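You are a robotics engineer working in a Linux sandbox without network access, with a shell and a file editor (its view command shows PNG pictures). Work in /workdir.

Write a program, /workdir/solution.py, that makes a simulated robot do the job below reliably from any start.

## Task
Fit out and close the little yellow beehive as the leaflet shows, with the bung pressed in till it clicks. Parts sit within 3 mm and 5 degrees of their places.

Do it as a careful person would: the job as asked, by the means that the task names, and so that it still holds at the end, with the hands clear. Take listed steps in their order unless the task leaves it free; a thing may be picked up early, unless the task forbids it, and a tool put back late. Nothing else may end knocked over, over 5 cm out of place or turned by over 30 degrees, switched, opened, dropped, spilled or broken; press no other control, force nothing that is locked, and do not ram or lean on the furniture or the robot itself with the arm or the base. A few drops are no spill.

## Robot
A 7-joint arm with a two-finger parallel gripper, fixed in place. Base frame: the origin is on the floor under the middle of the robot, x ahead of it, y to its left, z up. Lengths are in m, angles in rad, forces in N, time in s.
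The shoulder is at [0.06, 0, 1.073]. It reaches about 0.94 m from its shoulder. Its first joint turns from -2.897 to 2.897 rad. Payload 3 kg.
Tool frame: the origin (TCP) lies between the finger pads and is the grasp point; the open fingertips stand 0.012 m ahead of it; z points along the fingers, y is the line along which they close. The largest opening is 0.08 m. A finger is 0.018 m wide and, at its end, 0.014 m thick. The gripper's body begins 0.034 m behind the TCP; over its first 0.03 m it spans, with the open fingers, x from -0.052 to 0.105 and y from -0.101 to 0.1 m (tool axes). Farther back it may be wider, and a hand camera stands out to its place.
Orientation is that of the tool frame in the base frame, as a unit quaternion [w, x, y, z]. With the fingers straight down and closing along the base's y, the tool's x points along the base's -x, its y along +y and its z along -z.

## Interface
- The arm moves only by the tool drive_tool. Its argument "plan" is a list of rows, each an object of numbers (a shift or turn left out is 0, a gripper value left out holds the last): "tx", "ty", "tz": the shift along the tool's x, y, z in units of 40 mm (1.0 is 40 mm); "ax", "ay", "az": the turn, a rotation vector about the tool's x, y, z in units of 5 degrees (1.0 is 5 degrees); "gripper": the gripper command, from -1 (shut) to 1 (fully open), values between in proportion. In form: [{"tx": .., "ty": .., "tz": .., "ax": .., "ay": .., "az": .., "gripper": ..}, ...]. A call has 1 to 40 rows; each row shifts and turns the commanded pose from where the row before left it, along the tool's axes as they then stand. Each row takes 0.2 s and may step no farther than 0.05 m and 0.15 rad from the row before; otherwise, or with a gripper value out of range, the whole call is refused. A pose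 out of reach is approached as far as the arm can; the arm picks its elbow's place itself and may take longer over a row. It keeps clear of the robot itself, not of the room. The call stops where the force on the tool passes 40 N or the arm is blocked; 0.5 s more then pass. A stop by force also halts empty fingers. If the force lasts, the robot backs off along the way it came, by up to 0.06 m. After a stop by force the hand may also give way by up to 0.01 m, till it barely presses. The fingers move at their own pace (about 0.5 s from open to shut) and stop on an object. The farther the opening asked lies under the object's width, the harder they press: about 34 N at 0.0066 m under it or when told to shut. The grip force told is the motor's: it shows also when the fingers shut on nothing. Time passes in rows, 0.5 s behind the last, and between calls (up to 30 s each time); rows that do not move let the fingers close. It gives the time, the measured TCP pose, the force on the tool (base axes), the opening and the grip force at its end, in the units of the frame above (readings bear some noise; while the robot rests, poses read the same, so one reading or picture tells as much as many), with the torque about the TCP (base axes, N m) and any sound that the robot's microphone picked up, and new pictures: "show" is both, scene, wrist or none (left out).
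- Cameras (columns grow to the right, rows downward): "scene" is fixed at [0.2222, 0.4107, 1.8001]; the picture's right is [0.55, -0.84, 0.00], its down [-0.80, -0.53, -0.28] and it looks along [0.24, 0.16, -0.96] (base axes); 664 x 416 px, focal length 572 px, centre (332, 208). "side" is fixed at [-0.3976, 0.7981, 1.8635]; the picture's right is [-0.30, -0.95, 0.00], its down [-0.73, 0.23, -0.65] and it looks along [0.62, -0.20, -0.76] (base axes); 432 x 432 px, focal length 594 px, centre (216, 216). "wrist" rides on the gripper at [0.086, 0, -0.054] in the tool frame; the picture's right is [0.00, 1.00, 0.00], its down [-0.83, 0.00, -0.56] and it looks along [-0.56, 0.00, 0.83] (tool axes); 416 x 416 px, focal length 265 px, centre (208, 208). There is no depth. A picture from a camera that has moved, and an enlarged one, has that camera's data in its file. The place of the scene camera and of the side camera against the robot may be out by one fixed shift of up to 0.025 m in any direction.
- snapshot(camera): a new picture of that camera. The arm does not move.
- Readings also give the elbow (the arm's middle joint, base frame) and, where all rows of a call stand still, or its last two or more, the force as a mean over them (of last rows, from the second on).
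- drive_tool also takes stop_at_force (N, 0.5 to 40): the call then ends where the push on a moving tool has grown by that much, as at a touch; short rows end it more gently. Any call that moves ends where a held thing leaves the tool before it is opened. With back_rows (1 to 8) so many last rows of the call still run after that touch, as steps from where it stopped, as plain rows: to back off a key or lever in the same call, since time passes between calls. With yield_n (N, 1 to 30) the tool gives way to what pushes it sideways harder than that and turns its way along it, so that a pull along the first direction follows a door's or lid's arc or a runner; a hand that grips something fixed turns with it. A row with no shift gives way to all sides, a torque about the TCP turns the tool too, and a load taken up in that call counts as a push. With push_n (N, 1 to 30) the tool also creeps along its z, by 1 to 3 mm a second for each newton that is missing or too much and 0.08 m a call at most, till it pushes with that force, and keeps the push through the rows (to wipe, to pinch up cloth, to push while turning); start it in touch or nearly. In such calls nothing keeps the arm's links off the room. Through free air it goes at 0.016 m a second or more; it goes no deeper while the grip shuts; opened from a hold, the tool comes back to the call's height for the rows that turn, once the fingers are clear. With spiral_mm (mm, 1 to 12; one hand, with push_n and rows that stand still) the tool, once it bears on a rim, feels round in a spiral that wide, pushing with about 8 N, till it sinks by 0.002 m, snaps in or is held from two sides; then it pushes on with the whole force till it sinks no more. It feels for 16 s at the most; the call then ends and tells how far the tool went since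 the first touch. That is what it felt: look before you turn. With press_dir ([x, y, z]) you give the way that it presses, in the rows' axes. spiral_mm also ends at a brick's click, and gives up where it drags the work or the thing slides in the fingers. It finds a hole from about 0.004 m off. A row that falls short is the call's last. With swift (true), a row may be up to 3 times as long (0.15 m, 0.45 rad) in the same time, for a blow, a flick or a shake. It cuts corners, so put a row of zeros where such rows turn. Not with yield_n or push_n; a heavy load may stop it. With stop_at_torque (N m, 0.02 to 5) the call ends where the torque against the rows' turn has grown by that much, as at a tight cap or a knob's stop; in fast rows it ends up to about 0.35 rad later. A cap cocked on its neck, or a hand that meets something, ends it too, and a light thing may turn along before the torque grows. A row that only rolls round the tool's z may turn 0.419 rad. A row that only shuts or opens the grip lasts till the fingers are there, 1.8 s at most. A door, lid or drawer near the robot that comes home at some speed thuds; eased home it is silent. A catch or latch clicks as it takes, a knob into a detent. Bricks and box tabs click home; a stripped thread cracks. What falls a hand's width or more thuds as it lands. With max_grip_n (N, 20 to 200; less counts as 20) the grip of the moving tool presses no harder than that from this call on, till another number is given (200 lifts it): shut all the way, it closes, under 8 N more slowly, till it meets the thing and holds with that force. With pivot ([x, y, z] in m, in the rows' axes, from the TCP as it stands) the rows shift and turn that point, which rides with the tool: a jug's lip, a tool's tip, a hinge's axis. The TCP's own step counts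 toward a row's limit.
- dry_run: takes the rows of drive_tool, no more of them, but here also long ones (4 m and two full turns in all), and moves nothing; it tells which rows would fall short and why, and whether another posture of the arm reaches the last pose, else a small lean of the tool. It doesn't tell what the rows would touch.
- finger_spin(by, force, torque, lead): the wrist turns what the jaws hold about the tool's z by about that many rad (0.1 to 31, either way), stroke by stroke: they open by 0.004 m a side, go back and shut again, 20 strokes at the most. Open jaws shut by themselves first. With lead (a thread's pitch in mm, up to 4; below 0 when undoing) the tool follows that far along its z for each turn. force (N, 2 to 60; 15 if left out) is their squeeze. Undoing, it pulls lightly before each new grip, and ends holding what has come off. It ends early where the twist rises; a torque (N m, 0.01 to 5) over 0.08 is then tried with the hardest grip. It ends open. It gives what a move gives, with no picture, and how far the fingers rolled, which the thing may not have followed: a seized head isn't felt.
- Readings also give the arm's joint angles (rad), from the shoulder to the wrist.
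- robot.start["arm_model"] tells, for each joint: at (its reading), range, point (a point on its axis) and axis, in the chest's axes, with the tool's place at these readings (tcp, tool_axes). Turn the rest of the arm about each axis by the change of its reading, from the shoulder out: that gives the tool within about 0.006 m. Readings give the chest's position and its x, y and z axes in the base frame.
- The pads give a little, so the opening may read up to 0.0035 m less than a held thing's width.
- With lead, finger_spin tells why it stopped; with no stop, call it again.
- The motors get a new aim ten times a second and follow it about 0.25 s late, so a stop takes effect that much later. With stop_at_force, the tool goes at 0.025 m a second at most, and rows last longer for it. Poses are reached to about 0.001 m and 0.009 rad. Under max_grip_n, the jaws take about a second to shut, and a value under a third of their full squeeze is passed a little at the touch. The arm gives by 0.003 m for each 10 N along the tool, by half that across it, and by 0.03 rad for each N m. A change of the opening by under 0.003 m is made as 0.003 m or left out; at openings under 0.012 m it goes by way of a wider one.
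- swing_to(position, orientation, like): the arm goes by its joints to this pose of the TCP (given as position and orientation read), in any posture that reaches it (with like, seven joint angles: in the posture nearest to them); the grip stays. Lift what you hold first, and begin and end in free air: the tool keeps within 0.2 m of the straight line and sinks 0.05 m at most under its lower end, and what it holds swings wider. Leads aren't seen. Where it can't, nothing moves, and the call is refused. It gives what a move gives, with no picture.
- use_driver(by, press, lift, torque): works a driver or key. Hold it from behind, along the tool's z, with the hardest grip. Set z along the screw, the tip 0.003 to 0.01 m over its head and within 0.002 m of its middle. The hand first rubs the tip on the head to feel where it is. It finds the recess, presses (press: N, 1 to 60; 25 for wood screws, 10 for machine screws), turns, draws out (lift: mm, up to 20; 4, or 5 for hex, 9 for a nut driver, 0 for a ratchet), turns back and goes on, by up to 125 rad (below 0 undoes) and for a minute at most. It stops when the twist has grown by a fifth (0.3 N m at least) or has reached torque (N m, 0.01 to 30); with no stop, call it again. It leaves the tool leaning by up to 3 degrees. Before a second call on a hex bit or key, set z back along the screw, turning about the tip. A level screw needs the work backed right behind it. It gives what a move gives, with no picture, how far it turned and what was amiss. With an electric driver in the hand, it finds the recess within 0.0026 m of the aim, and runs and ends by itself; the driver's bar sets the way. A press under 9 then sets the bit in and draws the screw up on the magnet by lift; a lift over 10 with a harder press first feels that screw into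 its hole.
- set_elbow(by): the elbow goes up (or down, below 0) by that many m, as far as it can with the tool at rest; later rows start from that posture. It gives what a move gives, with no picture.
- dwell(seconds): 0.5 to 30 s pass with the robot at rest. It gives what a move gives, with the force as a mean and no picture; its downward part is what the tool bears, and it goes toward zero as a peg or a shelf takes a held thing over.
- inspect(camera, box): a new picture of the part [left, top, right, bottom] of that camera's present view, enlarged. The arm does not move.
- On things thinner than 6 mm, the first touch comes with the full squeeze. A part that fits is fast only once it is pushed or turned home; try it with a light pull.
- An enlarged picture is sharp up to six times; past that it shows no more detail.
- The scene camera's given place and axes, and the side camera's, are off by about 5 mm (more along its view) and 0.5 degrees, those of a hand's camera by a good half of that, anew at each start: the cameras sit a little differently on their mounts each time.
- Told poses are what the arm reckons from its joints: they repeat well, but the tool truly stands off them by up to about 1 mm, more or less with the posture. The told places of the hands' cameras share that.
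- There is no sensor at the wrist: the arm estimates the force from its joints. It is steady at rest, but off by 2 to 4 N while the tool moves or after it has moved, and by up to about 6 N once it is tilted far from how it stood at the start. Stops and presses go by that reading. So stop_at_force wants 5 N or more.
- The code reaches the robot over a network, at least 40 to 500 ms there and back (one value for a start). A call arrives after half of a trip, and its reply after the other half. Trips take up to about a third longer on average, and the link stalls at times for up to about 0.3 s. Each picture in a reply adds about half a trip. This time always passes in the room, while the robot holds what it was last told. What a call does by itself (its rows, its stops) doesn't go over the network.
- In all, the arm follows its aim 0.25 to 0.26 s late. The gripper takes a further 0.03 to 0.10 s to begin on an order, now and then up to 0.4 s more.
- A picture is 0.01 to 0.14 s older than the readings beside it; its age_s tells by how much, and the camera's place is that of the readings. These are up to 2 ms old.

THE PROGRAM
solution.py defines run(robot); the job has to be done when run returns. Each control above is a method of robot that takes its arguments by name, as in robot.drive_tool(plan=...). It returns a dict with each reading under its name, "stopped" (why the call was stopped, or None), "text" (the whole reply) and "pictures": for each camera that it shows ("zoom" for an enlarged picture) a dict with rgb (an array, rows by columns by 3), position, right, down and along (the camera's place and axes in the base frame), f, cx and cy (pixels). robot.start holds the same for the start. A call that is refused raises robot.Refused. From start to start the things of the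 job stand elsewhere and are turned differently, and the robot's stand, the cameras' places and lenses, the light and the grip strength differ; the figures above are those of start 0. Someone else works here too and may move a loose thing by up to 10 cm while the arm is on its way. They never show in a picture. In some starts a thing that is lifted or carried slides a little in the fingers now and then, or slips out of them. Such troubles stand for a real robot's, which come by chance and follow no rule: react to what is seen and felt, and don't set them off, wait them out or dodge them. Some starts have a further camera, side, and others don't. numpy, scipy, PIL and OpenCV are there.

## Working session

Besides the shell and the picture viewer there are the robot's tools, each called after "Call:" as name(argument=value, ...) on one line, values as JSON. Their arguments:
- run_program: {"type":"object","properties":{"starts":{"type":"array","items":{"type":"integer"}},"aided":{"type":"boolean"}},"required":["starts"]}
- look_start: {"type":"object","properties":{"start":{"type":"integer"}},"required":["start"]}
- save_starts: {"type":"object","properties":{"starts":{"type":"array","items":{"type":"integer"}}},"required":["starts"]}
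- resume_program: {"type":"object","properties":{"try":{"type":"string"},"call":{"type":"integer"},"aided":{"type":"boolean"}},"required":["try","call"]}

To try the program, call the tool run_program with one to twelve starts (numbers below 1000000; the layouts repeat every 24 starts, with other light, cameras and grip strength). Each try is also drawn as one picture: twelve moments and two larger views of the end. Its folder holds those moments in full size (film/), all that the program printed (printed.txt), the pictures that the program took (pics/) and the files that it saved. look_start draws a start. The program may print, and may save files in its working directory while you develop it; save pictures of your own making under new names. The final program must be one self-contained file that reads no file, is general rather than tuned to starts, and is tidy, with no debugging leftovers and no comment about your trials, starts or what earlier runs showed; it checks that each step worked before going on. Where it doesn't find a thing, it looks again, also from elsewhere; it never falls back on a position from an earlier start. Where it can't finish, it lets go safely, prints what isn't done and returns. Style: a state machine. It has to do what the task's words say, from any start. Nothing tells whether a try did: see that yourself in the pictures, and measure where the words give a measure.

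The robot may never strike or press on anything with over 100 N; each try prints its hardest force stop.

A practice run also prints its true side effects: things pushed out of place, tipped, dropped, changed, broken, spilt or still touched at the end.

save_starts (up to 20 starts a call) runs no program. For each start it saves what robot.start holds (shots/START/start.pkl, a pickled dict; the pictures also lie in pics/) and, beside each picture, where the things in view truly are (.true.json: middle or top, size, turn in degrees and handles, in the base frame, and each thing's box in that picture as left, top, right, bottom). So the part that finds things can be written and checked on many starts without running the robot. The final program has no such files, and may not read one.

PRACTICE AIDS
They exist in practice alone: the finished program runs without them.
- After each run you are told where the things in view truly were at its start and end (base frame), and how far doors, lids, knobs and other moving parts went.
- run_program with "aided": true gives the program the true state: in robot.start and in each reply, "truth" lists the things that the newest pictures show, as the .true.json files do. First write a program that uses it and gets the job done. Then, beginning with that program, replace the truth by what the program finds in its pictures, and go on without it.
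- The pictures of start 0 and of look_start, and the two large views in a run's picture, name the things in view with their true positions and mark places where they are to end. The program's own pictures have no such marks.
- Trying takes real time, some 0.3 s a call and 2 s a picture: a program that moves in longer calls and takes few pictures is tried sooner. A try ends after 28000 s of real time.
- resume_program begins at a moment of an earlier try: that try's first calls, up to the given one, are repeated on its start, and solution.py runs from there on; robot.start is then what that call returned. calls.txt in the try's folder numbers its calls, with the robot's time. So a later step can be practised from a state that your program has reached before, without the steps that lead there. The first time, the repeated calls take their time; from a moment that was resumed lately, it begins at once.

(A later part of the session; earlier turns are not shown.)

```bash
cd /workdir; cat src/60_steps.py
```

```text
# ----------------------------------------------------------------------------
# The leaflet's steps, and how each part is held for its step
# ----------------------------------------------------------------------------

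@dataclass
class Grip:
    tool: np.ndarray    # the tool's pose in the part's frame
    entry: np.ndarray   # the same before the fingers close: in closing they may draw a light part over and turn it
    width: float
    wide: float         # the opening with which they come down
    cost: float

    @property
    def loose(self):
        return max(self.width + 3.5 * MM, 13 * MM)

    def holds(self, opening):
        """Whether the shut fingers stand as far apart as they should on the part, which may have stayed askew."""
        askew = 20 * MM * np.sin(angle_between(self.entry, self.tool))
        return max(self.width - 4.5 * MM, 2 * MM) < opening < self.width + askew + 2.5 * MM


def grips(spots, heading, width, depths, tilt, asides=(0,), skews=(0,), handicap=0.0):
    """Ways to pinch a part from its top, in mm and degrees; the first spot and depth and that tilt are best.

    spots: places on its top. heading: the camera's side. depths: how far down the fingertips reach.
    asides, skews: how far off centre and how far turned the fingers may come down.
    """
    options = []
    for (i, place), (j, depth), lean in itertools.product(enumerate(spots), enumerate(depths), range(-24, 51, 4)):
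        T = hand_pose(np.array(place) * MM, heading * DEG, lean * DEG) @ shift(z=-FINGER_TIP / 2)
        T = raised(T, (place[2] - depth) * MM - lowest(T, fingers(0)[:1]))
        for aside, skew in itertools.product(asides, skews):
            entry = nudged(T, at_mm(*place), [0, 0, 0, 0, 0, skew * DEG]) @ shift(y=aside * MM)
            wide = ((width + 26 * np.sin(abs(skew) * DEG)) / np.cos(skew * DEG) + 2 * abs(aside) + 12) * MM
            cost = handicap + 0.15 * i + 0.6 * j + ((lean - tilt) / 25) ** 2 + abs(aside) / 8 + abs(skew) / 20
            if wide < WIDE_OPEN + 5 * MM:
                options.append(Grip(T, entry, width * MM, min(wide, WIDE_OPEN), cost))
    return options


def pinches(spots, axis, width):
    """Ways to pinch a part that has fallen over: closing along this axis of it, at the spots (mm), from all round."""
    options, axes = [], np.eye(3)
    for place, angle, side, back in itertools.product(spots, np.arange(0, 360, 12) * DEG, (1, -1), (0, 4, 8)):
        across, ahead = side * axes[axis], apply(turn(*axes[axis] * angle), axes[axis - 1])
        T = pose(np.c_[np.cross(across, ahead), across, ahead], (np.array(place) - back * ahead) * MM)
        options.append(Grip(T, T, width * MM, (width + 12) * MM, 1.5 + back / 8))
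    return options


@dataclass(eq=False)
class Step:
    """Putting a part on a seat. Places and heights are in mm from the seat."""
    part: Thing
    base: Thing                     # what it goes on or in
    seat: np.ndarray                # its pose there
    grips: list
    halts: tuple = ((0, 0, 20),)    # places from which to look on the way in
    mouths: tuple = (10,)           # heights at which it is steadied before it goes straight on down
    slack: float = 8                # held up higher than this, it has missed its seat
    drops: tuple = (0,)             # heights from which it may be let go where the fingers have no room lower down
    leans: tuple = (0,)             # the degrees by which it may lean when it is let go
    tolerance: float = 2.4          # farther from its seat than this, it is taken up and set right
    aside: bool = False             # whether it only moves the part about, to make room or to take it better

    @property
    def goal(self):
        return self.base.pose @ self.seat


def leaflet_steps(bench):
    """The steps in the leaflet's order."""
    hive, board = bench.hive, bench.board
    excluder_grips = grips([(0, 0, 88)], 90, 4, (20, 12), 12) + pinches([(0, 0, 79), (0, 38, 79)], 0, 4)
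    feeder_grips = grips([(0, 0, 88)], 0, 12, (19, 12), 8)
    frame_grips = grips([(0, 0, 84)], 90, 16, (17, 12, 6), 10) + pinches([(0, 0, 80), (0, 30, 80)], 0, 16)
    block_grips = grips([(0, -y, 22) for y in (2, 4, 6, 8, 10)], 90, 50, (13, 9), 24, (0, -11, 11))
    board_grips = grips([(x, y, 20) for y in (0, -20, -40) for x in (49, -49)], 90, 14, (13,), 4, (0, -12, 12))
    bung_grips = grips([(0, 0, 17.5)], 0, 37, (9.5,), 0, (0, -9, 9, -18, 18))
    roof_grips = grips([(0, 0, 57)], 0, 20, (19,), 8, (0, -12, 12))
    return [
        Step(bench.excluder, hive, at_mm(SLOT_X, 0, 10), excluder_grips, [(6, 0, 104)], [94]),
        Step(bench.feeder, hive, at_mm(73, 0, 10), feeder_grips, [(0, 0, 104)], [94, 3], tolerance=1.6),
        *[Step(frame, hive, at_mm(x, 0, 15), frame_grips, [(0, 0, 100), (0, 0, 20)], [11], 5, (0, 8, 14))
          for frame, x in zip(bench.frames, NOTCH_X)],
        Step(bench.block, hive, at_mm(CRADLE[0], CRADLE[1] + 0.3, 10), block_grips, [(0, -4, 105)], [8], 2.2),
        Step(board, hive, at_mm(0, 0, 100), board_grips, [(0, 0, 20)], [4], 4.5, tolerance=1.6),
        Step(bench.bung, board, at_mm(0, 0, 0), bung_grips, [(0, 0, 36), (0, 0, 18)], [8], 3.5),
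        Step(bench.roof, hive, at_mm(0, 0, 90), roof_grips, [(0, 0, 45)], [19, 3], 5, tolerance=1.6),
    ]


def spare_grips(bench):
    """Further grips that serve only to move things about on the table."""
    across = grips([(-x, 0, 22) for x in (0, 8, 16)], 0, 24, (15,), 0, (0, -12, 12, -24, 24), (0, -20, 20, -40, 40))
    cornerwise = [grip for skew in (-8, 8, -16, 16, -24, 24) for grip in grips(
        [(0, 0, 22)], 90 + skew, 50 * np.cos(skew * DEG) + 23 * np.sin(abs(skew) * DEG), (15,), 20, handicap=abs(skew) / 20)]
    return {
        bench.block: across + cornerwise + pinches([(0, 0, 11)], 0, 50) + pinches([(0, 0, 12), (15, 0, 11)], 1, 23)
                     + pinches([(16, 0, 11)], 2, 22),
        bench.feeder: pinches([(0, 0, 79)], 1, 12) + pinches([(0, 34, 55), (0, 34, 12), (0, 0, 12)], 0, 41),
        bench.bung: pinches([(0, 0, 11.5)], 0, 37),
        bench.rack: grips([(0, 54, 100)], 0, 12, (20,), 4),
        bench.stand: grips([(0, y, 22) for y in (0, 25)], 90, 48, (15,), 4),
    }


@dataclass
class Plan:
    step: Step
    grip: Grip
    pick: np.ndarray    # the turn that makes the part lie the way round that the grip means
    place: np.ndarray   # its pose, so turned, against its seat when it is let go
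    drop: float         # the same upward
    cost: float


EASY = 6.0      # a plan that costs no more than this needs no bettering


class Planner:
    def __init__(self, bench, steps):
        self.bench = bench
        self.handles = spare_grips(bench)
        for step in steps:
            self.handles[step.part] = step.grips + self.handles.get(step.part, [])

    def picks(self, part, T, options):
        """(cost, grip, turn) for each of the grips with which the part can be taken at T, the best first."""
        bench, ways = self.bench, []
        obstacles, beside = bench.obstacles(part), Obstacles(bench.around(part))
        itself, bearing = Obstacles([(T, part.shape.hull)]), bench.arm.reach.bearing(T[:3, 3])
        for grip in options:
            tools = [(T @ spin @ grip.entry, spin) for spin in part.shape.alike(np.eye(4))]
            cost, tool, spin = min(((bench.strain(tool, grip.wide, obstacles, LIFT) + 0.2 * abs(wrap(yaw_of(tool) - bearing)),
                                     tool, spin) for tool, spin in tools), key=first)
            if np.isfinite(cost):
                cost += grip.cost + shortfall(itself.clearance(tool, HAND), 2 * MM, 8 * MM)
                if not np.allclose(grip.entry, grip.tool):
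                    cost += shortfall(beside.clearance(tool @ inverse(grip.tool), part.shape.hull), 3 * MM, 10 * MM)
                hand = np.vstack([HAND, fingers(grip.wide)])
                if np.isfinite(cost) and all(solids.clearance(backed(tool, by), hand) > 0
                                             for by in (0, 0.02, 0.05) for solids in (itself, obstacles)):
                    ways.append((cost, grip, spin))
        return sorted(ways, key=first)

    def seating(self, step, ways):
        """The best of the ways to take the part that also serves to seat it, or None."""
        bench, part, goal, best = self.bench, step.part, step.goal, None
        obstacles = bench.obstacles(part)
        for cost, grip, pick in ways:
            heading = yaw_of(part.pose @ pick @ grip.tool)
            spins = [pick] if part in bench.holders else part.shape.alike(np.eye(4))
            for drop, lean, spin in itertools.product(step.drops, step.leans, spins):
                total = cost + drop / 30 + abs(lean) / 12
                if best and total >= best.cost:
                    continue
                T = nudged(goal @ spin, goal @ spin @ grip.tool, [0, 0, 0, 0, lean * DEG, 0])
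                T = raised(T, lowest(goal, part.shape.hull) - lowest(T, part.shape.hull))
                tool = raised(T @ grip.tool, drop * MM)
                total += bench.strain(tool, grip.loose, obstacles, LIFT) + 0.2 * abs(wrap(yaw_of(tool) - heading))
                if total < (best.cost if best else np.inf):
                    best = Plan(step, grip, pick, inverse(goal) @ T, drop * MM, total)
        return best

    def free_places(self, part, T):
        """(room, pose) for the places on the table to which the part at T could be shifted."""
        bench, shape = self.bench, part.shape
        beside, core = Obstacles(bench.around(part)), (shape.corners(T) + apply(T, shape.middle)) / 2
        for x, y in itertools.product(np.arange(-0.6, 0.6, 0.025), repeat=2):
            way = shift(*bench.table.pose[:3, :2] @ (x, y))
            if bench.on_table(apply(way, core), 25 * MM):
                room = beside.clearance(way @ T, shape.hull)
                if room > 12 * MM:
                    yield room, way @ T

    def set_down(self, part, T, base=None, leans=(0,)):
        base = base or self.bench.table
        return Step(part, base, inverse(base.pose) @ T, self.handles[part], leans=leans, aside=True)

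    def staging(self, step, limit):
        """A plan under this cost that sets the part down where, and as, it can be taken better; or None.

        A part that lies upside down is first laid on its side.
        """
        bench, part, best = self.bench, step.part, None
        ways, lean = self.picks(part, part.pose, self.handles[part])[:60], lean_of(part.pose)
        rest = turn(x=np.pi / 2 * (lean > 125 * DEG))
        rest = bench.table.pose @ raised(rest, -lowest(rest, part.shape.hull))
        places = sorted(self.free_places(part, rest) if ways else (), key=lambda place: (
            0.1 * np.linalg.norm((place[1] - bench.hive.pose)[:3, 3]) - min(place[0], 0.07)))
        for (_, T), yaw in itertools.product(places[:50:3], np.array([0, 90, 180, 270, 45, 135]) * DEG):
            T = nudged(T, middle_axes(part.shape, T), [0, 0, 0, 0, 0, yaw])
            if (lean < 125 * DEG and yaw in (np.pi, 1.5 * np.pi)
                    or Obstacles(bench.around(part)).clearance(T, part.shape.hull) < 12 * MM):
                continue
            move = self.seating(self.set_down(part, T, leans=(0, -10, 10, -20, 20) if lean > 20 * DEG else (0,)), ways)
            if not move or move.cost >= limit:
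                continue
            after = move if lean > 125 * DEG else self.seating(step, self.picks(part, T, step.grips))
            if after and max(move.cost, after.cost) < limit:
                best, limit = move, max(move.cost, after.cost)
                if limit < max(ways[0][0] + 2, 3):
                    break
        return best

    def plan(self, step):
        """A plan for the step, or else one that makes the step possible or easier; None if there is neither."""
        part = step.part
        best = self.seating(step, self.picks(part, part.pose, step.grips))
        if (best and best.cost < EASY) or part.shape in (FRAME, EXCLUDER) or step.aside:
            return best
        return self.staging(step, best.cost - 2 if best else np.inf) or best

    def parking(self, thing):
        """Steps that set a thing aside: on the table, the nearest first, and last on the crown board's battens."""
        bench, board = self.bench, self.bench.board
        places = sorted((T for _, T in self.free_places(thing, thing.pose)),
                        key=lambda T: np.linalg.norm((T - thing.pose)[:3, 3]))
        steps = [self.set_down(thing, T) for T in places[1:60]]
        if thing is bench.rack and board.holder is bench.table and board.pose is not None:
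            steps.append(self.set_down(thing, pose(thing.pose[:3, :3], apply(board.pose, (0, 0, BOARD.high[2]))), board))
        return steps

    @contextmanager
    def supposing(self, thing, T):
        """For the time being, take a thing on the table to be at T or, with None, gone."""
        home, thing.place = thing.place, None if T is None else inverse(self.bench.table.pose) @ T
        yield
        thing.place = home

    def clearing(self, step):
        """A step that moves a neighbour out of this step's way, or None."""
        bench, part = self.bench, step.part
        neighbours = [thing for thing in bench.loose if thing.holder is bench.table and thing is not part.root
                      and thing.pose is not None and lean_of(thing.pose) < 5 * DEG]
        for thing in sorted(neighbours, key=lambda t: distance(part.pose[None, :3, 3], t.pose, t.shape.hull)[0])[:2]:
            with self.supposing(thing, None):
                ideal = self.plan(step)
                options = [grip for _, grip, _ in self.picks(part, part.pose, self.handles[part])]
            ways = self.picks(thing, thing.pose, self.handles[thing]) if ideal else []
            for aside in self.parking(thing) if ways else ():
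                limit = max(ideal.cost + 2, EASY)
                with self.supposing(thing, aside.goal):
                    plan = any(cost < limit for cost, _, _ in self.picks(part, part.pose, options)) and self.plan(step)
                if plan and plan.cost < limit and self.seating(aside, ways):
                    return aside
        return None
```

```bash
cd /workdir; cat src/70_machine.py
```

```text
# ----------------------------------------------------------------------------
# The state machine
# ----------------------------------------------------------------------------

class State(Enum):
    """Each state's value names the method that runs it and returns the next state."""
    FIND_HIVE = "find_hive"
    CALIBRATE = "calibrate"
    SURVEY = "survey"
    GLANCE = "glance"
    CHOOSE = "choose"
    LOCATE = "locate"
    GRASP = "grasp"
    CARRY = "carry"
    INSERT = "insert"
    PRESS = "press"
    RELEASE = "release"
    CHECK = "check"
    SLIPPED = "slipped"
    SEARCH = "search"
    RECOVER = "recover"
    SWEEP = "sweep"
    BACK_OFF = "back_off"
    PUT_BACK = "put_back"
    GIVE_UP = "give_up"
    FINISH = "finish"
    END = None


TABLE_HEIGHTS = np.arange(0.6, 0.91, 0.05)
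BEARINGS = np.array([0, -35, 35, -70, 70]) * DEG      # bearings, from the first one, from which to look for the hive
OVERVIEWS = [(0, 0), (0.28, 0), (-0.29, 0), (0.36, 0.14), (0.36, -0.14), (-0.36, 0.14), (-0.36, -0.14), (0, -0.16)]
IN_HOLDER = MM_DEG * [0.7, 0.7, 0.3, 0.2, 1, 0.4]
ON_SEAT = MM_DEG * [1.5, 1.5, 0.3, 0.3, 0.5, 1.5]
OFF_SEAT = MM_DEG * [2, 2, 2, 2, 2, 2]
NUDGES = [(0, 0), (0, 0), (0.9, 0), (-0.9, 0), (0, 0.9), (0, -0.9)]     # mm, for one try after another
MOST_VISITS = 14    # to one state during one of the leaflet's steps


class Job:
    def __init__(self, robot):
        self.robot = robot
        self.arm = Arm(robot)
        self.home = self.arm.aim
        self.bench = Bench(self.arm)
        self.todo = leaflet_steps(self.bench)
        self.planner = Planner(self.bench, self.todo)
        self.plan = None
        self.glances = []           # (tool pose, view) from before the part was taken
        self.former = None          # the part's pose in those views
        self.origin = None          # the step that would put it back where it was taken
        self.held = None            # its pose in the tool's frame
        self.last_seen = None       # its pose when it left the fingers
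        self.misses = 0             # how often it has failed to go home since it was taken
        self.clicked = False        # whether the bung has been heard to click since it was taken
        self.halted = None          # the state in which a move was last blocked
        self.visits = Counter()     # how often each state has run for the present step

    def run(self):
        state = State.FIND_HIVE
        while state is not State.END:
            self.visits[state] += 1
            if self.visits[state] > MOST_VISITS:
                state = State.END if state is State.GIVE_UP else State.GIVE_UP
                continue
            dbg('==', state.name, self.todo[0].part.name if self.todo else '')
            try:
                state = getattr(self, state.value)()
            except Slipped:
                dbg('SLIPPED', np.round(offset(self.arm.tool @ self.held, self.bench.hive.pose)[:3] / MM))
                self.let_go()
                state = State.SLIPPED
            except (Blocked, self.robot.Refused):
                dbg('BLOCKED')
                self.halted = self.halted if state is State.BACK_OFF else state
                state = State.BACK_OFF

    @property
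    def part(self):
        return self.todo[0].part

    # Getting to know the bench

    def find_hive(self):
        """Find the hive roughly in a wide view, then exactly from close by. Each new try is made from elsewhere."""
        arm, bench, tries = self.arm, self.bench, self.visits[State.FIND_HIVE] - 1
        if tries:
            bearing = arm.reach.bearing(self.home[:3, 3]) + BEARINGS[tries % len(BEARINGS)]
            lookout = hand_pose(apply(upright(arm.reach.shoulder, bearing), (0.42, 0, 0.16)), bearing, 45 * DEG)
            arm.rise(lookout[2, 3] - arm.aim[2, 3])
            arm.cross(lookout)
        rough, backing = max((spot_hive(view, TABLE_HEIGHTS, arm.reach.shoulder, 0.95)
                              for view in [arm.scene()] + ([arm.look()] if tries else [])), key=second)
        dbg('scene hive', backing)
        if backing > 0.4:
            top = apply(rough, (0, 0, HIVE.high[2]))
            arm.rise(rough[2, 3] + 0.36 - arm.aim[2, 3])
            arm.cross(arm.view_pose(top, arm.reach.bearing(top) + np.pi, 0, 0.31))
            T, backing = spot_hive(arm.look(), rough[2, 3] + np.arange(-0.04, 0.041, 0.02), top, 0.12)
            dbg('wrist hive', backing)
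            if backing > 0.75:
                bench.table.pose, bench.hive.place = T, np.eye(4)
                return State.CALIBRATE
        return State.FIND_HIVE

    def calibrate(self):
        """See the hive from four sides: that gives the table's height and the hand camera's true seat."""
        arm, bench = self.arm, self.bench
        T, sightings = bench.hive.pose, []
        top = apply(T, (0, 0, HIVE.high[2]))
        for swing, tilt in np.array([(80, 0), (180, -10), (270, 10), (0, 35)]) * DEG:
            arm.cross(arm.view_pose(top, arm.reach.bearing(top) + swing, tilt, 0.29))
            view = arm.look(HIVE.corners(T, 12 * MM))
            seen, backing = track(HIVE, T, [view], spans_for(HIVE, (16, 16, 9, 0, 0, 1)), ANYWHERE)
            dbg('calib', backing)
            if backing < 0.7:
                return State.FIND_HIVE
            sightings.append((view, fit(HIVE, seen, [view], ANYWHERE, 1.5 * MM)))
        T, arm.mount = calibrate(sightings)
        dbg('mount', np.round(offset(arm.mount, np.eye(4)) / MM_DEG, 2), 'hive', T[:3, 3], yaw_of(T) / DEG)
        bench.table.pose = upright(T[:3, 3], yaw_of(T))
        return State.SURVEY

    def overview(self, point):
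        """A wide view of the table round a point, from above all that stands there."""
        arm = self.arm
        bearing = arm.reach.bearing(point)
        tool = arm.view_pose(apply(upright(point, bearing), (0.04, 0, 0)), bearing, 22 * DEG, 0.46)
        arm.rise(tool[2, 3] - arm.aim[2, 3])
        arm.cross(tool)
        return arm.look()

    def survey(self):
        bench, views = self.bench, []
        for count, (x, y) in enumerate(OVERVIEWS, 1):
            views.append(self.overview(apply(bench.table.pose, (x, y, 0))))
            if count < 3:
                continue
            if bench.leaflet.pose is None:
                T = spot_leaflet(views, bench.table.pose)
                bench.leaflet.place = None if T is None else inverse(bench.table.pose) @ T
            for thing in bench.loose:
                if thing.pose is None:
                    bench.find(thing, views if count == 3 else views[-1:], bench.table.pose[:3, 3], 0.6)
            if all(thing.pose is not None for thing in bench.things):
                break
        bench.note_extent()
        for thing in bench.things: dbg('  at', thing.name, None if thing.pose is None else (np.round(thing.pose[:3, 3], 4), round(yaw_of(thing.pose) / DEG, 1)))
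        return State.GLANCE

    def glance(self):
        """Look over both ends of the next part's way, for what has moved and for comparing should it get lost."""
        arm, bench, part = self.arm, self.bench, self.part
        if part.pose is None:
            return State.SWEEP
        way = (part.pose - bench.hive.pose)[:3, 3] * [1, 1, 0]
        way = way if np.linalg.norm(way) > 0.2 else 0.2 * unit(way + 0.01 * bench.hive.pose[:3, 0])
        arm.open(WIDE_OPEN)
        self.glances = []
        for point in bench.hive.pose[:3, 3] + np.outer((0, 1), way):
            view = self.overview(point)
            bench.review(view, point)
            self.glances.append((arm.aim, view))
        self.former = part.pose
        dbg('STATE', [(t.name, t.holder and t.holder.name, None if t.pose is None else np.round(t.pose[:3], 5).tolist()) for t in [bench.table, *bench.things]])
        return State.CHOOSE

    # Taking a part

    def choose(self):
        """Plan the next step; if a neighbour leaves no room for it, that is shifted first."""
        step = self.todo[0]
        self.plan = self.planner.plan(step)
        if self.plan: dbg('plan', self.plan.cost, np.round(self.plan.grip.tool[:3, 3] / MM, 1), 'tilt', round(np.arcsin(self.entry()[2, 0]) / DEG), 'entry', np.round(offset(self.plan.grip.entry, self.plan.grip.tool) / MM_DEG), 'drop', self.plan.drop, *(['STAGING', np.round(offset(self.plan.step.goal, self.bench.hive.pose) / MM_DEG), 'lean', lean_of(self.plan.step.goal @ self.plan.place) / DEG] if self.plan.step is not step else []))
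        if self.plan:
            return State.LOCATE
        aside = not step.aside and self.planner.clearing(step)
        if not aside:
            return State.GIVE_UP
        dbg('CLEARING!', aside.part.name, np.round(offset(aside.goal, aside.part.pose) / MM_DEG))
        if aside.part in self.bench.holders and strayed(aside.part.shape, aside.goal, aside.part.pose) > 0.038:
            self.todo.insert(1, self.planner.set_down(aside.part, aside.part.pose))
        self.todo.insert(0, aside)
        self.origin = self.last_seen = None
        return State.GLANCE

    def entry(self):
        """The tool's pose for closing on the part."""
        return self.part.pose @ self.plan.pick @ self.plan.grip.entry

    def over_part(self, by):
        """The same with the fingertips drawn back to this far over the part."""
        entry = self.entry()
        top = self.part.shape.corners(self.part.pose)[:, 2].max()
        return self.arm.reach.drawn_in(backed(entry, min(top - lowest(entry, fingers(0)), 0.04) + by), 0)

    def sight_part(self):
        """Look at the part, and first at its holder if it has one; False if it isn't where it was."""
        bench, part = self.bench, self.part
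        whole = part.holder if part.holder in bench.holders else part
        view = self.arm.look(whole.shape.corners(whole.pose, 12 * MM))
        if whole is part:
            return bench.follow(part, view, (10, 10, 0, 0, 0, 10))
        return (bench.follow(whole, view)
                and bench.follow(part, view, (2, 0, 0, 0, 4, 0), IN_HOLDER, part.pose @ shift(z=8 * MM), step=MM))

    def locate(self):
        arm, bench, part = self.arm, self.bench, self.part
        was, over = part.pose, self.over_part(0.05)
        bench.travel(arm.reach.drawn_in(raised(over, max(bench.floor + 0.17 - over[2, 3], 0))))
        if bench.review(arm.look(), was[:3, 3]):
            return State.GLANCE
        arm.open(self.plan.grip.wide)
        if not self.sight_part():
            return State.SEARCH
        return State.GRASP if strayed(part.shape, was, part.pose) < 7 * MM else State.CHOOSE

    def grasp(self):
        arm, bench, plan, part = self.arm, self.bench, self.plan, self.part
        if not arm.feel(self.over_part(12 * MM), 5 * MM, 10) or not self.sight_part():
            return State.SEARCH
        arm.move(self.over_part(12 * MM))
        arm.settle(self.entry())
        dbg('at grasp', np.round(offset(arm.tool, self.entry()) / MM_DEG, 2), arm.force)
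        if arm.tool[2, 3] > self.entry()[2, 3] + 2 * MM:
            return State.LOCATE if self.visits[State.GRASP] % 3 else State.RECOVER
        arm.shut()
        dbg('shut', arm.width / MM, np.round(offset(arm.tool, self.entry()) / MM_DEG, 2), arm.force)
        if not plan.grip.holds(arm.width):
            arm.open(plan.grip.wide)
            return State.LOCATE if self.visits[State.GRASP] % 3 else State.RECOVER
        self.held, arm.load, self.misses = inverse(plan.grip.tool), arm.width, 0
        self.clicked &= part is not bench.bung
        self.origin = replace(plan.step, base=part.holder, seat=part.place, halts=plan.step.halts[:1])
        bench.lodge(part, None, None)
        arm.rise(20 * MM, 5 * MM)
        return State.CARRY

    # Seating it

    def over_seat(self, place):
        """The tool's pose that has the held part at this place (mm) from its seat."""
        step = self.plan.step
        return shift(*step.base.pose[:3, :3] @ place * MM) @ step.goal @ self.plan.place @ inverse(self.held)

    def from_seat(self):
        """Where (mm) the held part is, seen from its seat."""
        step = self.plan.step
        return (self.arm.tool @ self.held - step.goal @ self.plan.place)[:3, 3] @ step.base.pose[:3, :3] / MM

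    def height(self):
        return self.from_seat()[2]

    def carry(self):
        """Take the part to its first halt; a frame goes along the middle of the frame holder and of the hive."""
        arm, bench, step = self.arm, self.bench, self.plan.step
        there, stops = self.over_seat(step.halts[0]), []
        if (np.linalg.norm(self.from_seat()[:2]) < 8 and self.height() < step.halts[0][2]
                and angle_between(there, arm.aim) < 8 * DEG):
            return State.INSERT
        if self.part.shape is FRAME and {self.origin.base, step.base} == {bench.rack, bench.hive}:
            for holder, tool, other in ((self.origin.base, arm.aim, there), (step.base, there, arm.aim)):
                here, far = (offset(T, holder.pose)[0] for T in (tool, other))
                stops.append(shift(*holder.pose[:3, 0] * (np.sign(far) * holder.shape.high[0] - here)) @ tool)
        bench.travel(*stops, there, load=(self.held, self.part.shape.hull))
        return State.INSERT

    def sight_held(self):
        """Measure how the part sits in the fingers; gives the wide one of the views taken for that."""
        arm, shape = self.arm, self.part.shape
        corners = shape.corners(self.held, 5 * MM)
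        near_end = apply(arm.tool, corners[corners[:, 0] > corners[:, 0].max() - 0.06])
        views = [arm.look()] + ([arm.look(near_end)] if shape.radius < 0.1 else [])
        T, backing = track_held(shape, arm.tool @ self.held, views, arm.tool, self.bench.around(exact=True))
        dbg('HELD1' if strayed(shape, T, arm.tool @ self.held) > 2 * MM else 'held', backing, np.round(offset(inverse(arm.tool) @ T @ self.plan.grip.tool, np.eye(4)) / MM_DEG, 1))
        if backing > 0.5:
            self.held = inverse(arm.tool) @ T
        return views[0]

    def sight_base(self, base, view):
        """Measure where a seat's base stands, if the view shows enough of it; False if it isn't there."""
        bench = self.bench
        hidden_by = [] if self.held is None else [(self.arm.tool @ self.held, self.part.shape.hull)]
        if base is bench.table:
            return True
        seen = Outline(base.shape, base.pose, view, [*bench.around(base), *hidden_by]).share_seen
        if seen > 0.13 and bench.follow(base, view, (8, 8, 0, 0, 0, 3), BENEATH, hidden_by=hidden_by):
            return True
        bench.adjust(base, view, hidden_by)
        return seen < 0.4

    def line_up(self, halt):
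        """Bring the part to this place before its seat, looking at both; False if that fails."""
        for _ in range(3):
            before = self.over_seat(halt)
            if not self.arm.feel(before, 4 * MM) or not self.sight_base(self.plan.step.base, self.sight_held()):
                return False
            if np.abs(offset(self.over_seat(halt), before) / MM_DEG).max() < 2.5:
                break
        return True

    def lower(self, nudge):
        """Feel the part down onto its seat, or as far as the fingers can go; False if it hasn't got there."""
        arm, plan, step = self.arm, self.plan, self.plan.step
        sag = (arm.tool @ inverse(plan.grip.tool) - arm.tool @ self.held)[2, 3]
        last = (plan.drop - sag) / MM if plan.drop else -12
        free = all(arm.settle(self.over_seat((*nudge, max(mouth, last)))) for mouth in step.mouths)
        dbg('mouth', free, np.round(offset(arm.tool @ self.held, step.goal @ plan.place) / MM_DEG, 1))
        if free and last < step.mouths[-1]:
            free = arm.feel(raised(arm.aim, (last - self.height()) * MM))
        dbg('down', free, np.round(offset(arm.tool @ self.held, step.goal @ plan.place) / MM_DEG, 1), arm.force)
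        if plan.drop:
            return self.height() < last + 3
        if free or self.height() > step.slack:
            self.sight_held()
        return -8 < self.height() < step.slack

    def insert(self):
        arm, step = self.arm, self.plan.step
        arm.heard = ""
        halts = [halt for halt in step.halts if halt[2] < self.height() + 10] or step.halts[-1:]
        if all(self.line_up(halt) for halt in halts) and self.lower(NUDGES[self.misses]):
            return State.PRESS if self.part is self.bench.bung and step is self.todo[0] else State.RELEASE
        dbg('INSERT FAILED', self.height())
        return self.retry()

    def retry(self):
        """Draw the part back from its seat for another try."""
        height, halt = self.height(), min(halt[2] for halt in self.plan.step.halts)
        self.arm.rise(max(halt - height, 6) * MM, 5 * MM)
        self.misses += 1
        return State.INSERT if self.misses < len(NUDGES) else State.PUT_BACK

    def press(self):
        arm = self.arm
        for force in (26, 37):
            if "snap" not in arm.heard:
                arm.feel(raised(arm.aim, -(self.height() + 14) * MM), MM, force)
                arm.note(self.robot.dwell(seconds=0.5))
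                dbg('pressed', self.height(), arm.force, arm.heard)
        self.clicked = "snap" in arm.heard
        return State.RELEASE if self.clicked else self.retry()

    def let_go(self):
        self.last_seen, self.held = self.arm.tool @ self.held @ inverse(self.plan.pick), None

    def release(self):
        arm, plan, step = self.arm, self.plan, self.plan.step
        if not plan.drop:
            arm.move(raised(pose(arm.aim[:3, :3], arm.tool[:3, 3]), 0.4 * MM))
        arm.open(max(plan.grip.loose, arm.width + 3.5 * MM))
        self.let_go()
        self.bench.lodge(step.part, step.base, step.seat)
        arm.rise(LIFT, 0.012)
        if step is self.todo[0]:
            return State.CHECK
        return State.RECOVER if lean_of(self.last_seen) > 7 * DEG else State.CHOOSE

    def close_views(self, T, base):
        """Views of the part, at about T, from one side after another; the base shows how they fit together."""
        arm, bench, shape = self.arm, self.bench, self.part.shape
        points = np.vstack([shape.corners(T, 25 * MM)] + ([] if base is bench.table else [base.shape.corners(base.pose)]))
        for count, tool in enumerate(bench.viewpoints(shape, T, bench.around(self.part, True), 0.17 + shape.radius)[:3]):
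            bench.travel(tool)
            view, was = arm.look(points), base.pose
            self.sight_base(base, view)
            if count and base is not bench.table:
                back = was @ inverse(base.pose)
                view.camera, base.root.pose = back @ view.camera, back @ base.root.pose
            yield view

    def seated(self, T):
        """Whether the part is on its seat if this is its pose. After each try to set it right, a little less is asked."""
        step, shape = self.todo[0], self.part.shape
        x, y, z, *angles = offset(nearest_turn(shape.alike(T), step.goal), step.goal) / MM_DEG
        if step.aside:
            return np.hypot(x, y) < 10 and abs(z) < 6 and np.linalg.norm(angles) < 10
        if shape is BUNG:
            angles[2] = 0 if self.clicked else np.inf
        limit = min(step.tolerance + 0.35 * max(self.visits[State.CHECK] - 1, 0), 2.7)
        return np.hypot(x, y) < limit and abs(z) < 2.4 and np.abs(angles).max() < 3.5

    def next_step(self):
        self.todo.pop(0)
        self.glances, self.origin, self.last_seen = [], None, None
        self.visits.clear()
        return State.GLANCE if self.todo else State.FINISH

    def check(self):
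        """Look at the part until the views together tell a pose on its seat from the best one off it."""
        step, part, views, sure = self.todo[0], self.part, [], False
        for view in self.close_views(step.goal, step.base):
            views.append(view)
            others = self.bench.around(part, True, apart=True)
            on_seat = track(part.shape, step.goal, views, spans_for(part.shape, (3, 3, 0, 0, 0, 2), MM), ON_SEAT,
                            others=others)
            rival = track(part.shape, raised(step.goal, 5 * MM), views, spans_for(part.shape, (6, 4, 4, 5, 0, 2)),
                          OFF_SEAT, others=others)
            dbg('CHECK', part.name, on_seat[1], np.round(offset(on_seat[0], step.goal) / MM_DEG, 1), 'rival', rival[1], np.round(offset(rival[0], step.goal) / MM_DEG, 1))
            T = (on_seat if on_seat[1] > rival[1] - 0.035 * len(views) else rival)[0]
            sure = support(part.shape, T, views, others, 1.2 * MM) > 0.95 - 0.15 * len(views)
            if sure and self.seated(T) and len(views) > bool(self.plan.drop):
                part.pose = T
                return self.next_step()
        dbg('OFFSEAT!')
        if sure and on_seat[1] > 0.75:
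            part.pose = T
            return State.CHOOSE
        return State.RECOVER

    # Troubles

    def slipped(self):
        """A part that slips out just over the place where it came from has most likely dropped back."""
        self.arm.rise(0.06, 0.012)
        if strayed(self.part.shape, self.last_seen, self.origin.goal) < 0.03 and lean_of(self.origin.goal) < 5 * DEG:
            self.bench.lodge(self.part, self.origin.base, self.origin.seat)
            return State.CHOOSE
        return State.RECOVER

    def search(self):
        """Look for the part, or its holder, upright on the table round where it was last seen."""
        bench, part = self.bench, self.part
        thing = part.holder if part.holder in bench.holders else part
        was = thing.pose
        if thing.holder is bench.table and lean_of(was) < 5 * DEG:
            if bench.find(thing, [self.overview(was[:3, 3])], was[:3, 3], 0.3):
                if strayed(thing.shape, was, thing.pose) > 4 * MM or self.visits[State.SEARCH] % 2:
                    return State.GLANCE if self.origin is None else State.CHOOSE
        return State.RECOVER

    def recover(self):
        """Find a part that has got away, in whatever posture, from what has changed since the glances."""
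        arm, bench, step, part = self.arm, self.bench, self.todo[0], self.part
        expected = [T for T in (part.pose, self.last_seen, step.goal, self.former) if T is not None]
        bench.lodge(part, None, None)
        traces = []
        for tool, before in self.glances:
            arm.rise(tool[2, 3] - arm.aim[2, 3])
            arm.cross(tool)
            arm.open(WIDE_OPEN)
            traces.append(Traces(before, arm.look(), bench.solids(exact=True), (self.former, part.shape.hull)))
        hunt = Hunt(part.shape, traces, bench, expected)
        dbg('HUNT', part.name, [np.round(T[:3], 5).tolist() for T in expected])
        for _ in range(3):
            guesses = hunt.guesses()
            middle = apply(guesses[0], part.shape.middle)
            base = bench.hive if distance(middle[None], bench.hive.pose, HIVE.hull)[0] < 0.05 else bench.table
            T, backing = hunt.settle(guesses, list(self.close_views(guesses[0], bench.topmost(base))))
            dbg('FOUND!', backing, hunt.rate(T), np.round(offset(T, bench.hive.pose) / MM_DEG, 1), 'middle', apply(T, part.shape.middle), 'lean', lean_of(T) / DEG)
            if backing > 0.6:
                return self.note_found(nearest_turn(part.shape.alike(T), self.former), base)
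            hunt.rule_out(middle)
        return State.SWEEP

    def note_found(self, T, base):
        step, part = self.todo[0], self.part
        if self.seated(T):
            self.bench.lodge(part, step.base, inverse(step.base.pose) @ T)
            return self.next_step()
        if self.origin and self.origin.base in self.bench.holders and strayed(part.shape, T, self.origin.goal) < 4 * MM:
            base, T = self.origin.base, self.origin.goal
        self.bench.lodge(part, base, inverse(base.pose) @ T)
        return State.CHOOSE

    def sweep(self):
        """Look all over the bench for the part, or its holder, standing upright."""
        bench, part = self.bench, self.part
        thing = part.holder if part.holder in bench.holders else part
        if thing in bench.loose:
            bench.lodge(thing, bench.table, None)
            for x, y in OVERVIEWS:
                point = apply(bench.table.pose, (x, y, 0))
                if bench.find(thing, [self.overview(point)], point, 0.3):
                    return State.GLANCE
        return State.RECOVER if self.glances and self.visits[State.SWEEP] < 3 else State.GIVE_UP

    def back_off(self):
        """Get clear after a blocked move, and take up what was being done."""
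        arm, bench = self.arm, self.bench
        arm.drive(divided(arm.aim, arm.reach.drawn_in(raised(arm.aim, 0.04), 0), 8 * MM, 0.1))
        if arm.cramped():
            arm.unwind(arm.reach.shoulder[2] + 0.1)
        if bench.extent is None:
            return State.FIND_HIVE
        if self.held is not None:
            return State.CARRY if self.visits[State.BACK_OFF] % 2 else State.PUT_BACK
        if self.halted is State.RELEASE:
            return State.CHECK if self.plan.step is self.todo[0] else State.CHOOSE
        return State.CHOOSE if self.halted in (State.LOCATE, State.GRASP) else self.halted

    def put_back(self):
        """Return the part to where it came from, so as to have the hand and its camera free."""
        if self.plan.step is self.origin:
            return State.GIVE_UP
        self.plan, self.misses = replace(self.plan, step=self.origin, place=self.plan.pick, drop=0.0), 0
        return State.CARRY

    # Ending

    def give_up(self):
        arm = self.arm
        if self.held is not None:
            arm.feel(raised(arm.aim, self.bench.floor - arm.aim[2, 3]), 4 * MM)
            arm.open(self.plan.grip.loose)
            self.let_go()
        print("Not done:", ", ".join(step.part.name for step in self.todo))
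        return State.FINISH

    def finish(self):
        if self.bench.table.pose is not None:
            self.arm.rise(self.bench.floor + 0.3 - self.arm.aim[2, 3])
        return State.END


def run(robot):
    Job(robot).run()
```

```bash
cd /workdir; cat src/35_lost.py; cat dev/drops.py dev/build.sh dev/hook.py
```

```text
# ----------------------------------------------------------------------------
# A lost part: it lies where the pictures have changed, in any posture
# ----------------------------------------------------------------------------

TUMBLED = MM_DEG * [10, 10, 10, 15, 15, 15]
QUARTER_TURNS = Rotation.create_group("O").as_matrix()


class Backdrop:
    """How far away the known things are in each pixel of a view."""

    def __init__(self, view, solids):
        self.view = view
        pixels = np.indices(view.size[::-1])[::-1].transpose(1, 2, 0) + 0.5
        rays = np.dstack([(pixels - view.centre) / view.f, np.ones(pixels.shape[:2])]) @ view.camera[:3, :3].T
        self.rays = rays / np.linalg.norm(rays, axis=2, keepdims=True)
        self.depth = np.float32(np.minimum([cast(view.eye, row, [*solids, *view.cover]) for row in self.rays], 3))

    def locate(self, points):
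        """The points' pixels, and whether they lie in the picture with nothing known before them."""
        pixels = self.view.project(points)
        inside = ((pixels > 2) & (pixels < self.view.size - 2)).all(-1)
        return pixels, inside & (sample(self.depth, pixels) > np.linalg.norm(points - self.view.eye, axis=-1) - 6 * MM)


class Traces(Backdrop):
    """Two views from one place as evidence, pixel by pixel, for (up to 1) or against (below 0) the lost part."""

    def __init__(self, before, after, solids, former):
        super().__init__(after, solids)
        old, new = sample(before.image, before.project(after.eye + self.rays * self.depth[..., None])), after.image
        near = np.ones((3, 3), np.uint8)
        change = np.linalg.norm(new - np.clip(new, cv2.erode(old, near), cv2.dilate(old, near)), axis=2)
        changed = 1 - np.exp(-(change / (5 + 2 * np.percentile(change, 70))) ** 2)
        dimming = (new * old).sum(2) / ((old * old).sum(2) + 1)
        shadow = (dimming < 1) * np.exp(-(np.linalg.norm(new - dimming[..., None] * old, axis=2) / 9) ** 2)
        was_there = cast(after.eye, self.rays, [former]) < self.depth
        evidence = np.where(was_there, 0.25 * (1 - changed), changed * (1.4 - 0.9 * shadow) - 0.4)
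        self.evidence = cv2.GaussianBlur(np.float32(evidence), (0, 0), 1.2)

    def at(self, points):
        pixels, seen = self.locate(points)
        return seen * sample(self.evidence, pixels)


class Marks(Backdrop):
    """The edges in a close view that no known thing accounts for, sorted by the way they run."""

    WAYS, SHARPNESS = 12, (9.0, 6.0, 4.0, 2.5, 1.6)

    def __init__(self, view, bench):
        super().__init__(view, bench.solids(exact=True))
        known = np.zeros(view.size[::-1], np.uint8)
        for thing in bench.things:
            if thing.pose is not None and thing is not bench.leaflet:
                outline = Outline(thing.shape, thing.pose, view, bench.around(thing, exact=True))
                half = outline.tangents * outline.scale[:, None] * 2 * MM
                cv2.polylines(known, np.int32(np.stack([outline.pixels - half, outline.pixels + half], 1)), False, 1, 2)
        marked = (np.linalg.norm(view.edges, axis=2) > 0.35) & (known == 0)
        way = np.arctan2(view.edges[..., 1], view.edges[..., 0]) / 2 + np.pi / 2
        gaps = [cv2.distanceTransform(np.uint8(~marked | (np.abs(wrap(way - k * np.pi / self.WAYS, np.pi)) > 13 * DEG)),
                                      cv2.DIST_L2, 3) for k in range(self.WAYS)]
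        hits = [[np.exp(-(np.minimum(gap, 99) / width) ** 2) for gap in gaps] for width in self.SHARPNESS]
        self.evidence = np.float16([[hit - cv2.blur(hit, (70, 70)) - 0.1 for hit in level] for level in hits])

    def at(self, points, directions, level):
        """How much better than by chance a mark runs in each direction at each point."""
        pixels, seen = self.locate(points)
        along = self.view.project(points + MM * directions) - pixels
        way = np.round(np.arctan2(along[..., 1], along[..., 0]) * self.WAYS / np.pi).astype(int) % self.WAYS
        column, row = np.moveaxis(np.clip(pixels, 0, self.view.size - 1).astype(int), -1, 0)
        return seen * self.evidence[level, way, row, column]


class Hunt:
    """The search for the pose in which a shape covers the traces, rests on what is known and fits the marks.

    Poses are handled in batches: rotations, and the places of the shape's middle.
    """

    CELL, SPAN = 2 * MM, 0.6

    def __init__(self, shape, traces, bench, expected):
        self.shape, self.traces, self.bench = shape, traces, bench
        self.random = np.random.default_rng(0)
        points, areas = shape.skin()
        self.points = np.vstack([points, shape.hull.reshape(-1, 3)]) - shape.middle
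        self.areas = np.vstack([areas, 0 * shape.hull.reshape(-1, 3)]) * 4 / np.linalg.norm(areas, axis=1).sum()
        self.some_edges = self.random.permutation(len(shape.points))[:130]
        self.corner = bench.table.pose[:2, 3] - self.SPAN
        line = np.arange(self.CELL / 2, 2 * self.SPAN, self.CELL)
        sky = np.dstack([*np.meshgrid(self.corner[0] + line, self.corner[1] + line), np.full((len(line),) * 2, 3.0)])
        solids = [solid for solid in bench.solids(exact=True) if solid[1] is not LEAFLET.hull]
        ground = np.float32([3 - cast(row, np.array([0, 0, -1.0]), solids) for row in sky])
        self.low, self.high = (morph(ground, np.ones((3, 3))) for morph in (cv2.erode, cv2.dilate))
        spots = np.array([spot for spot in sky[::4, ::4].reshape(-1, 3) if bench.on_table(spot[None], -0.1)])
        self.places = np.array([spots * [1, 1, 0] + [0, 0, bench.floor + z] for z in np.arange(0.005, 0.16, 0.01)])
        self.expected = expected + [max((raised(T, -fall) for fall in np.arange(0, 0.2, 3 * MM)), key=self.rate)
                                    for T in expected]
        self.seats = expected

    def merit(self, rotations, middles):
        points = self.points @ rotations.transpose(0, 2, 1) + middles[:, None]
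        areas = self.areas @ rotations.transpose(0, 2, 1)
        covered = 0
        for traces in self.traces:
            rays = traces.view.eye - points
            facing = np.maximum((areas * rays).sum(2), 0) / np.linalg.norm(rays, axis=2)
            covered = covered + (facing * traces.at(points)).sum(1) / len(self.traces)
        cells = (points[..., :2] - self.corner) / self.CELL
        sunk = np.clip((sample(self.low, cells) - points[..., 2] - 2 * MM) / (8 * MM), 0, 1).mean(1)
        afloat = np.maximum((points[..., 2] - sample(self.high, cells)).min(1) - 5 * MM, 0)
        buried = np.maximum(self.bench.floor - 3 * MM - points[..., 2].min(1), 0)
        return covered - 2 * sunk - afloat / 0.05 - buried / 0.02

    def likeness(self, rotations, middles, marks, level):
        """How well the edges that face each view lie on its marks."""
        shape, turned = self.shape, rotations.transpose(0, 2, 1)
        points = (shape.points[self.some_edges] - shape.middle) @ turned + middles[:, None]
        directions, total = shape.tangents[self.some_edges] @ turned, 0
        for mark in marks:
            rays = (mark.view.eye - points) @ rotations
            facing = (rays[:, :, None] * shape.faces[self.some_edges]).sum(3).max(2) > 0
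            total = total + (facing * mark.at(points, directions, level)).mean(1) / len(marks)
        return total

    def batch(self, poses):
        return np.array(poses)[:, :3, :3], np.array([apply(T, self.shape.middle) for T in poses])

    def rate(self, T):
        return self.merit(*self.batch([T]))[0]

    def evolve(self, rotations, middles, reach, marks=()):
        """The best pose and its score after some rounds of keeping the best ones and shaking them less and less."""
        for count in range(10):
            scores = self.merit(rotations, middles)
            if marks:
                scores = 0.3 * scores + 2 * self.likeness(rotations, middles, marks, count // 2)
            best = np.repeat(np.argsort(-scores)[:len(middles) // 12], 12)
            shakes = self.random.normal(size=(len(best), 6)) * reach * 0.75 ** count
            shakes[::12] = 0
            middles = middles[best] + shakes[:, :3] * (0.1 * self.shape.radius + 2 * MM)
            rotations = Rotation.from_rotvec(shakes[:, 3:] * 15 * DEG).as_matrix() @ rotations[best]
        return pose(rotations[0], middles[0]) @ shift(*-self.shape.middle), scores.max()

    def round_about(self, T, reach, count, marks=()):
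        """The same, starting from poses scattered round T."""
        shakes = self.random.normal(size=(count, 6)) * reach * self.random.random((count, 1))
        return self.evolve(Rotation.from_rotvec(shakes[:, 3:] * 20 * DEG).as_matrix() @ T[:3, :3],
                           apply(T, self.shape.middle) + shakes[:, :3] * (0.2 * self.shape.radius + 4 * MM), reach / 2, marks)

    def turned(self, T):
        """The shape in all its quarter turns about its middle at T."""
        return self.distinct([T @ pose(R, self.shape.middle - R @ self.shape.middle) for R in QUARTER_TURNS])

    def distinct(self, poses):
        kept = []
        for T in poses:
            if all(strayed(self.shape, nearest_turn(self.shape.alike(T), P), P) > 0.2 * self.shape.radius for P in kept):
                kept.append(T)
        return kept

    def rule_out(self, point):
        self.expected = [T for T in self.expected if np.linalg.norm(apply(T, self.shape.middle) - point) > self.shape.radius]
        for traces in self.traces:
            radius = self.shape.radius * traces.view.f / np.linalg.norm(point - traces.view.eye)
            cv2.circle(traces.evidence, traces.view.project(point).astype(int).tolist(), int(radius), -0.4, -1)

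    def guesses(self, count=3600):
        """Likely poses at the likeliest place, the best first."""
        chance = np.prod([np.maximum(traces.at(self.places), -0.01) + 0.011 for traces in self.traces], axis=0).ravel()
        found = [self.round_about(T, 1, 240) for T in self.expected]
        for level in (False, True):
            rotations = Rotation.from_quat(self.random.normal(size=(count, 4)) * ([0, 0, 1, 1] if level else 1)).as_matrix()
            found.append(self.evolve(rotations @ QUARTER_TURNS[self.random.integers(24, size=count)],
                                     self.random.choice(self.places.reshape(-1, 3), count, p=chance / chance.sum()), 1.3))
        found += [self.round_about(T, 1, 120) for T in self.turned(max(found, key=second)[0])]
        poses = self.distinct([T for T, _ in sorted(found, key=second, reverse=True)])[:8] + self.expected
        middles = self.batch(poses)[1]
        return [T for T, middle in zip(poses, middles) if np.linalg.norm(middle - middles[0]) < self.shape.radius + 0.02]

    def squared(self, T):
        """The pose turned about the shape's middle till a side of it is level."""
        up = T[2, :3] * (np.abs(T[2, :3]) == np.abs(T[2, :3]).max())
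        return nudged(T, shift(*apply(T, self.shape.middle)), [0, 0, 0, *np.cross(T[:3, :3] @ unit(up), (0, 0, 1))])

    def doubt(self, T):
        """What speaks against a pose whatever the pictures show."""
        if any(strayed(self.shape, nearest_turn(self.shape.alike(T), P), P) < 6 * MM for P in self.seats):
            return -0.15
        overlap = -Obstacles(self.bench.solids(exact=True)).clearance(T, self.shape.hull)
        return np.clip(overlap / (10 * MM) - 0.15, 0, 0.4) + 0.1 * (lean_of(T) > 110 * DEG)

    def settle(self, guesses, views):
        """The pose near the guesses that close views bear out best, with its support."""
        shape, others = self.shape, self.bench.around(exact=True)
        marks = [Marks(view, self.bench) for view in views]
        found = [self.round_about(T, 1, 360, marks) for T in guesses + self.turned(guesses[0])]
        found += [self.round_about(T, 0.7, 240, marks) for T in self.turned(max(found, key=second)[0])]
        poses = self.distinct([T for T, _ in sorted(found, key=second, reverse=True)])[:6]
        results = []
        for T, spread in [(T, TUMBLED) for T in poses] + [(self.squared(T), ANYWHERE) for T in poses + guesses]:
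            T = fit(shape, fit(shape, T, views, spread, 3 * MM, others=others), views, spread, 1.5 * MM, others=others)
            backing = support_aloft(shape, T, views, others, 0.7 * MM)
            likeness = self.likeness(*self.batch([T]), marks, -1)[0]
            results.append((backing + likeness + 0.3 * self.rate(T) - self.doubt(T), T, backing))
            dbg('   cand', results[-1][0], backing, likeness, self.rate(T), self.doubt(T), np.round(apply(T, shape.middle), 3), round(lean_of(T) / DEG))
        return max(results, key=first)[1:]


import random as _random
DROP = {'left': None, 'done': set(), 'rng': None}
DROP_ONLY = None
_carry, _drive = Job.carry, Arm.drive
def _carry2(self):
    if DROP['rng'] is None: DROP['rng'] = _random.Random(int(self.arm.mount[0, 3] * 1e9))
    name = self.part.name
    if name not in DROP['done'] and not self.todo[0].aside and (DROP_ONLY is None or any(w in name for w in DROP_ONLY)):
        DROP['done'].add(name)
        there = self.over_seat(self.plan.step.halts[0])
        d = (there - self.arm.aim)[:3, 3]
        DROP['left'] = DROP['rng'].uniform(0.15, 0.98) * (np.linalg.norm(d[:2]) + abs(d[2]))
    try: return _carry(self)
    finally: DROP['left'] = None
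def _drive2(self, poses, **options):
    if DROP['left'] is not None and self.load:
        for k, (A, B) in enumerate(zip([self.aim] + poses, poses)):
            DROP['left'] -= np.linalg.norm((A - B)[:3, 3])
            if DROP['left'] < 0:
                DROP['left'] = None
                _drive(self, poses[:k + 1], **options)
                self.open(max(self.width + 4 * MM, 13 * MM)); dbg('INDUCED!')
                self.shut()
                raise Slipped
    return _drive(self, poses, **options)
Job.carry, Arm.drive = _carry2, _drive2
#!/bin/bash
# build.sh [extra files] : dev build with recorder;  build.sh final : clean build
cd /workdir
if [ "$1" = final ]; then cat src/*.py > solution.py; else cat src/*.py "$@" dev/hook.py > solution.py; fi
python -m py_compile solution.py && rm -rf __pycache__ && wc -l solution.py


import pickle as _pickle, builtins as _b, time as _time, traceback as _tb
np.set_printoptions(precision=4, suppress=True, linewidth=200)
_run = run
TRUTH = []
REPLAY = False
_LOG = []
def dbg(*a):
    line = '[%d] ' % (len(REC.log) - 1) + ' '.join(('%.3f' % x) if isinstance(x, float) else str(x) for x in a)
    _LOG.append(line)
    if REPLAY: _b.print(line)
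def print(*a):
    dbg('PRINT', *a)
    if not REPLAY: _b.print(*a)
class _Rec:
    def __init__(s, robot):
        s._r = robot; s.start = robot.start; s.Refused = robot.Refused; s.log = [('start', {}, robot.start)]
        TRUTH[:] = robot.start.get('truth') or []
    def __getattr__(s, name):
        def call(**kw):
            r = getattr(s._r, name)(**kw); s.log.append((name, kw, r))
            if r.get('truth'): TRUTH[:] = r['truth']
            if r.get('stopped'): dbg('   STOP', r['stopped'][:150], r.get('position'), r.get('force'))
            if name == 'drive_tool' and 'out of reach' in r['text']: dbg('   UNREACHED!', r.get('out of reach, approached as far as the arm can', '')[:100])
            for k in r:
                if 'sound' in k or 'hear' in k: dbg('   SOUND', k, r[k])
            return r
        return call
def run(robot):
    global REC
    REC = _Rec(robot)
    try:
        _run(REC)
        if TRUTH: REC.snapshot(camera='scene')
    except Exception:
        dbg('EXC', _tb.format_exc()); raise
    finally:
        if not REPLAY:
            dbg('cpu', _time.process_time())
            open('log.txt', 'w').write('\n'.join(_LOG) + '\n')
            for k in range(0, len(REC.log), 150): _pickle.dump(REC.log[k:k + 150], open('rec%02d.pkl' % (k // 150), 'wb'))
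```

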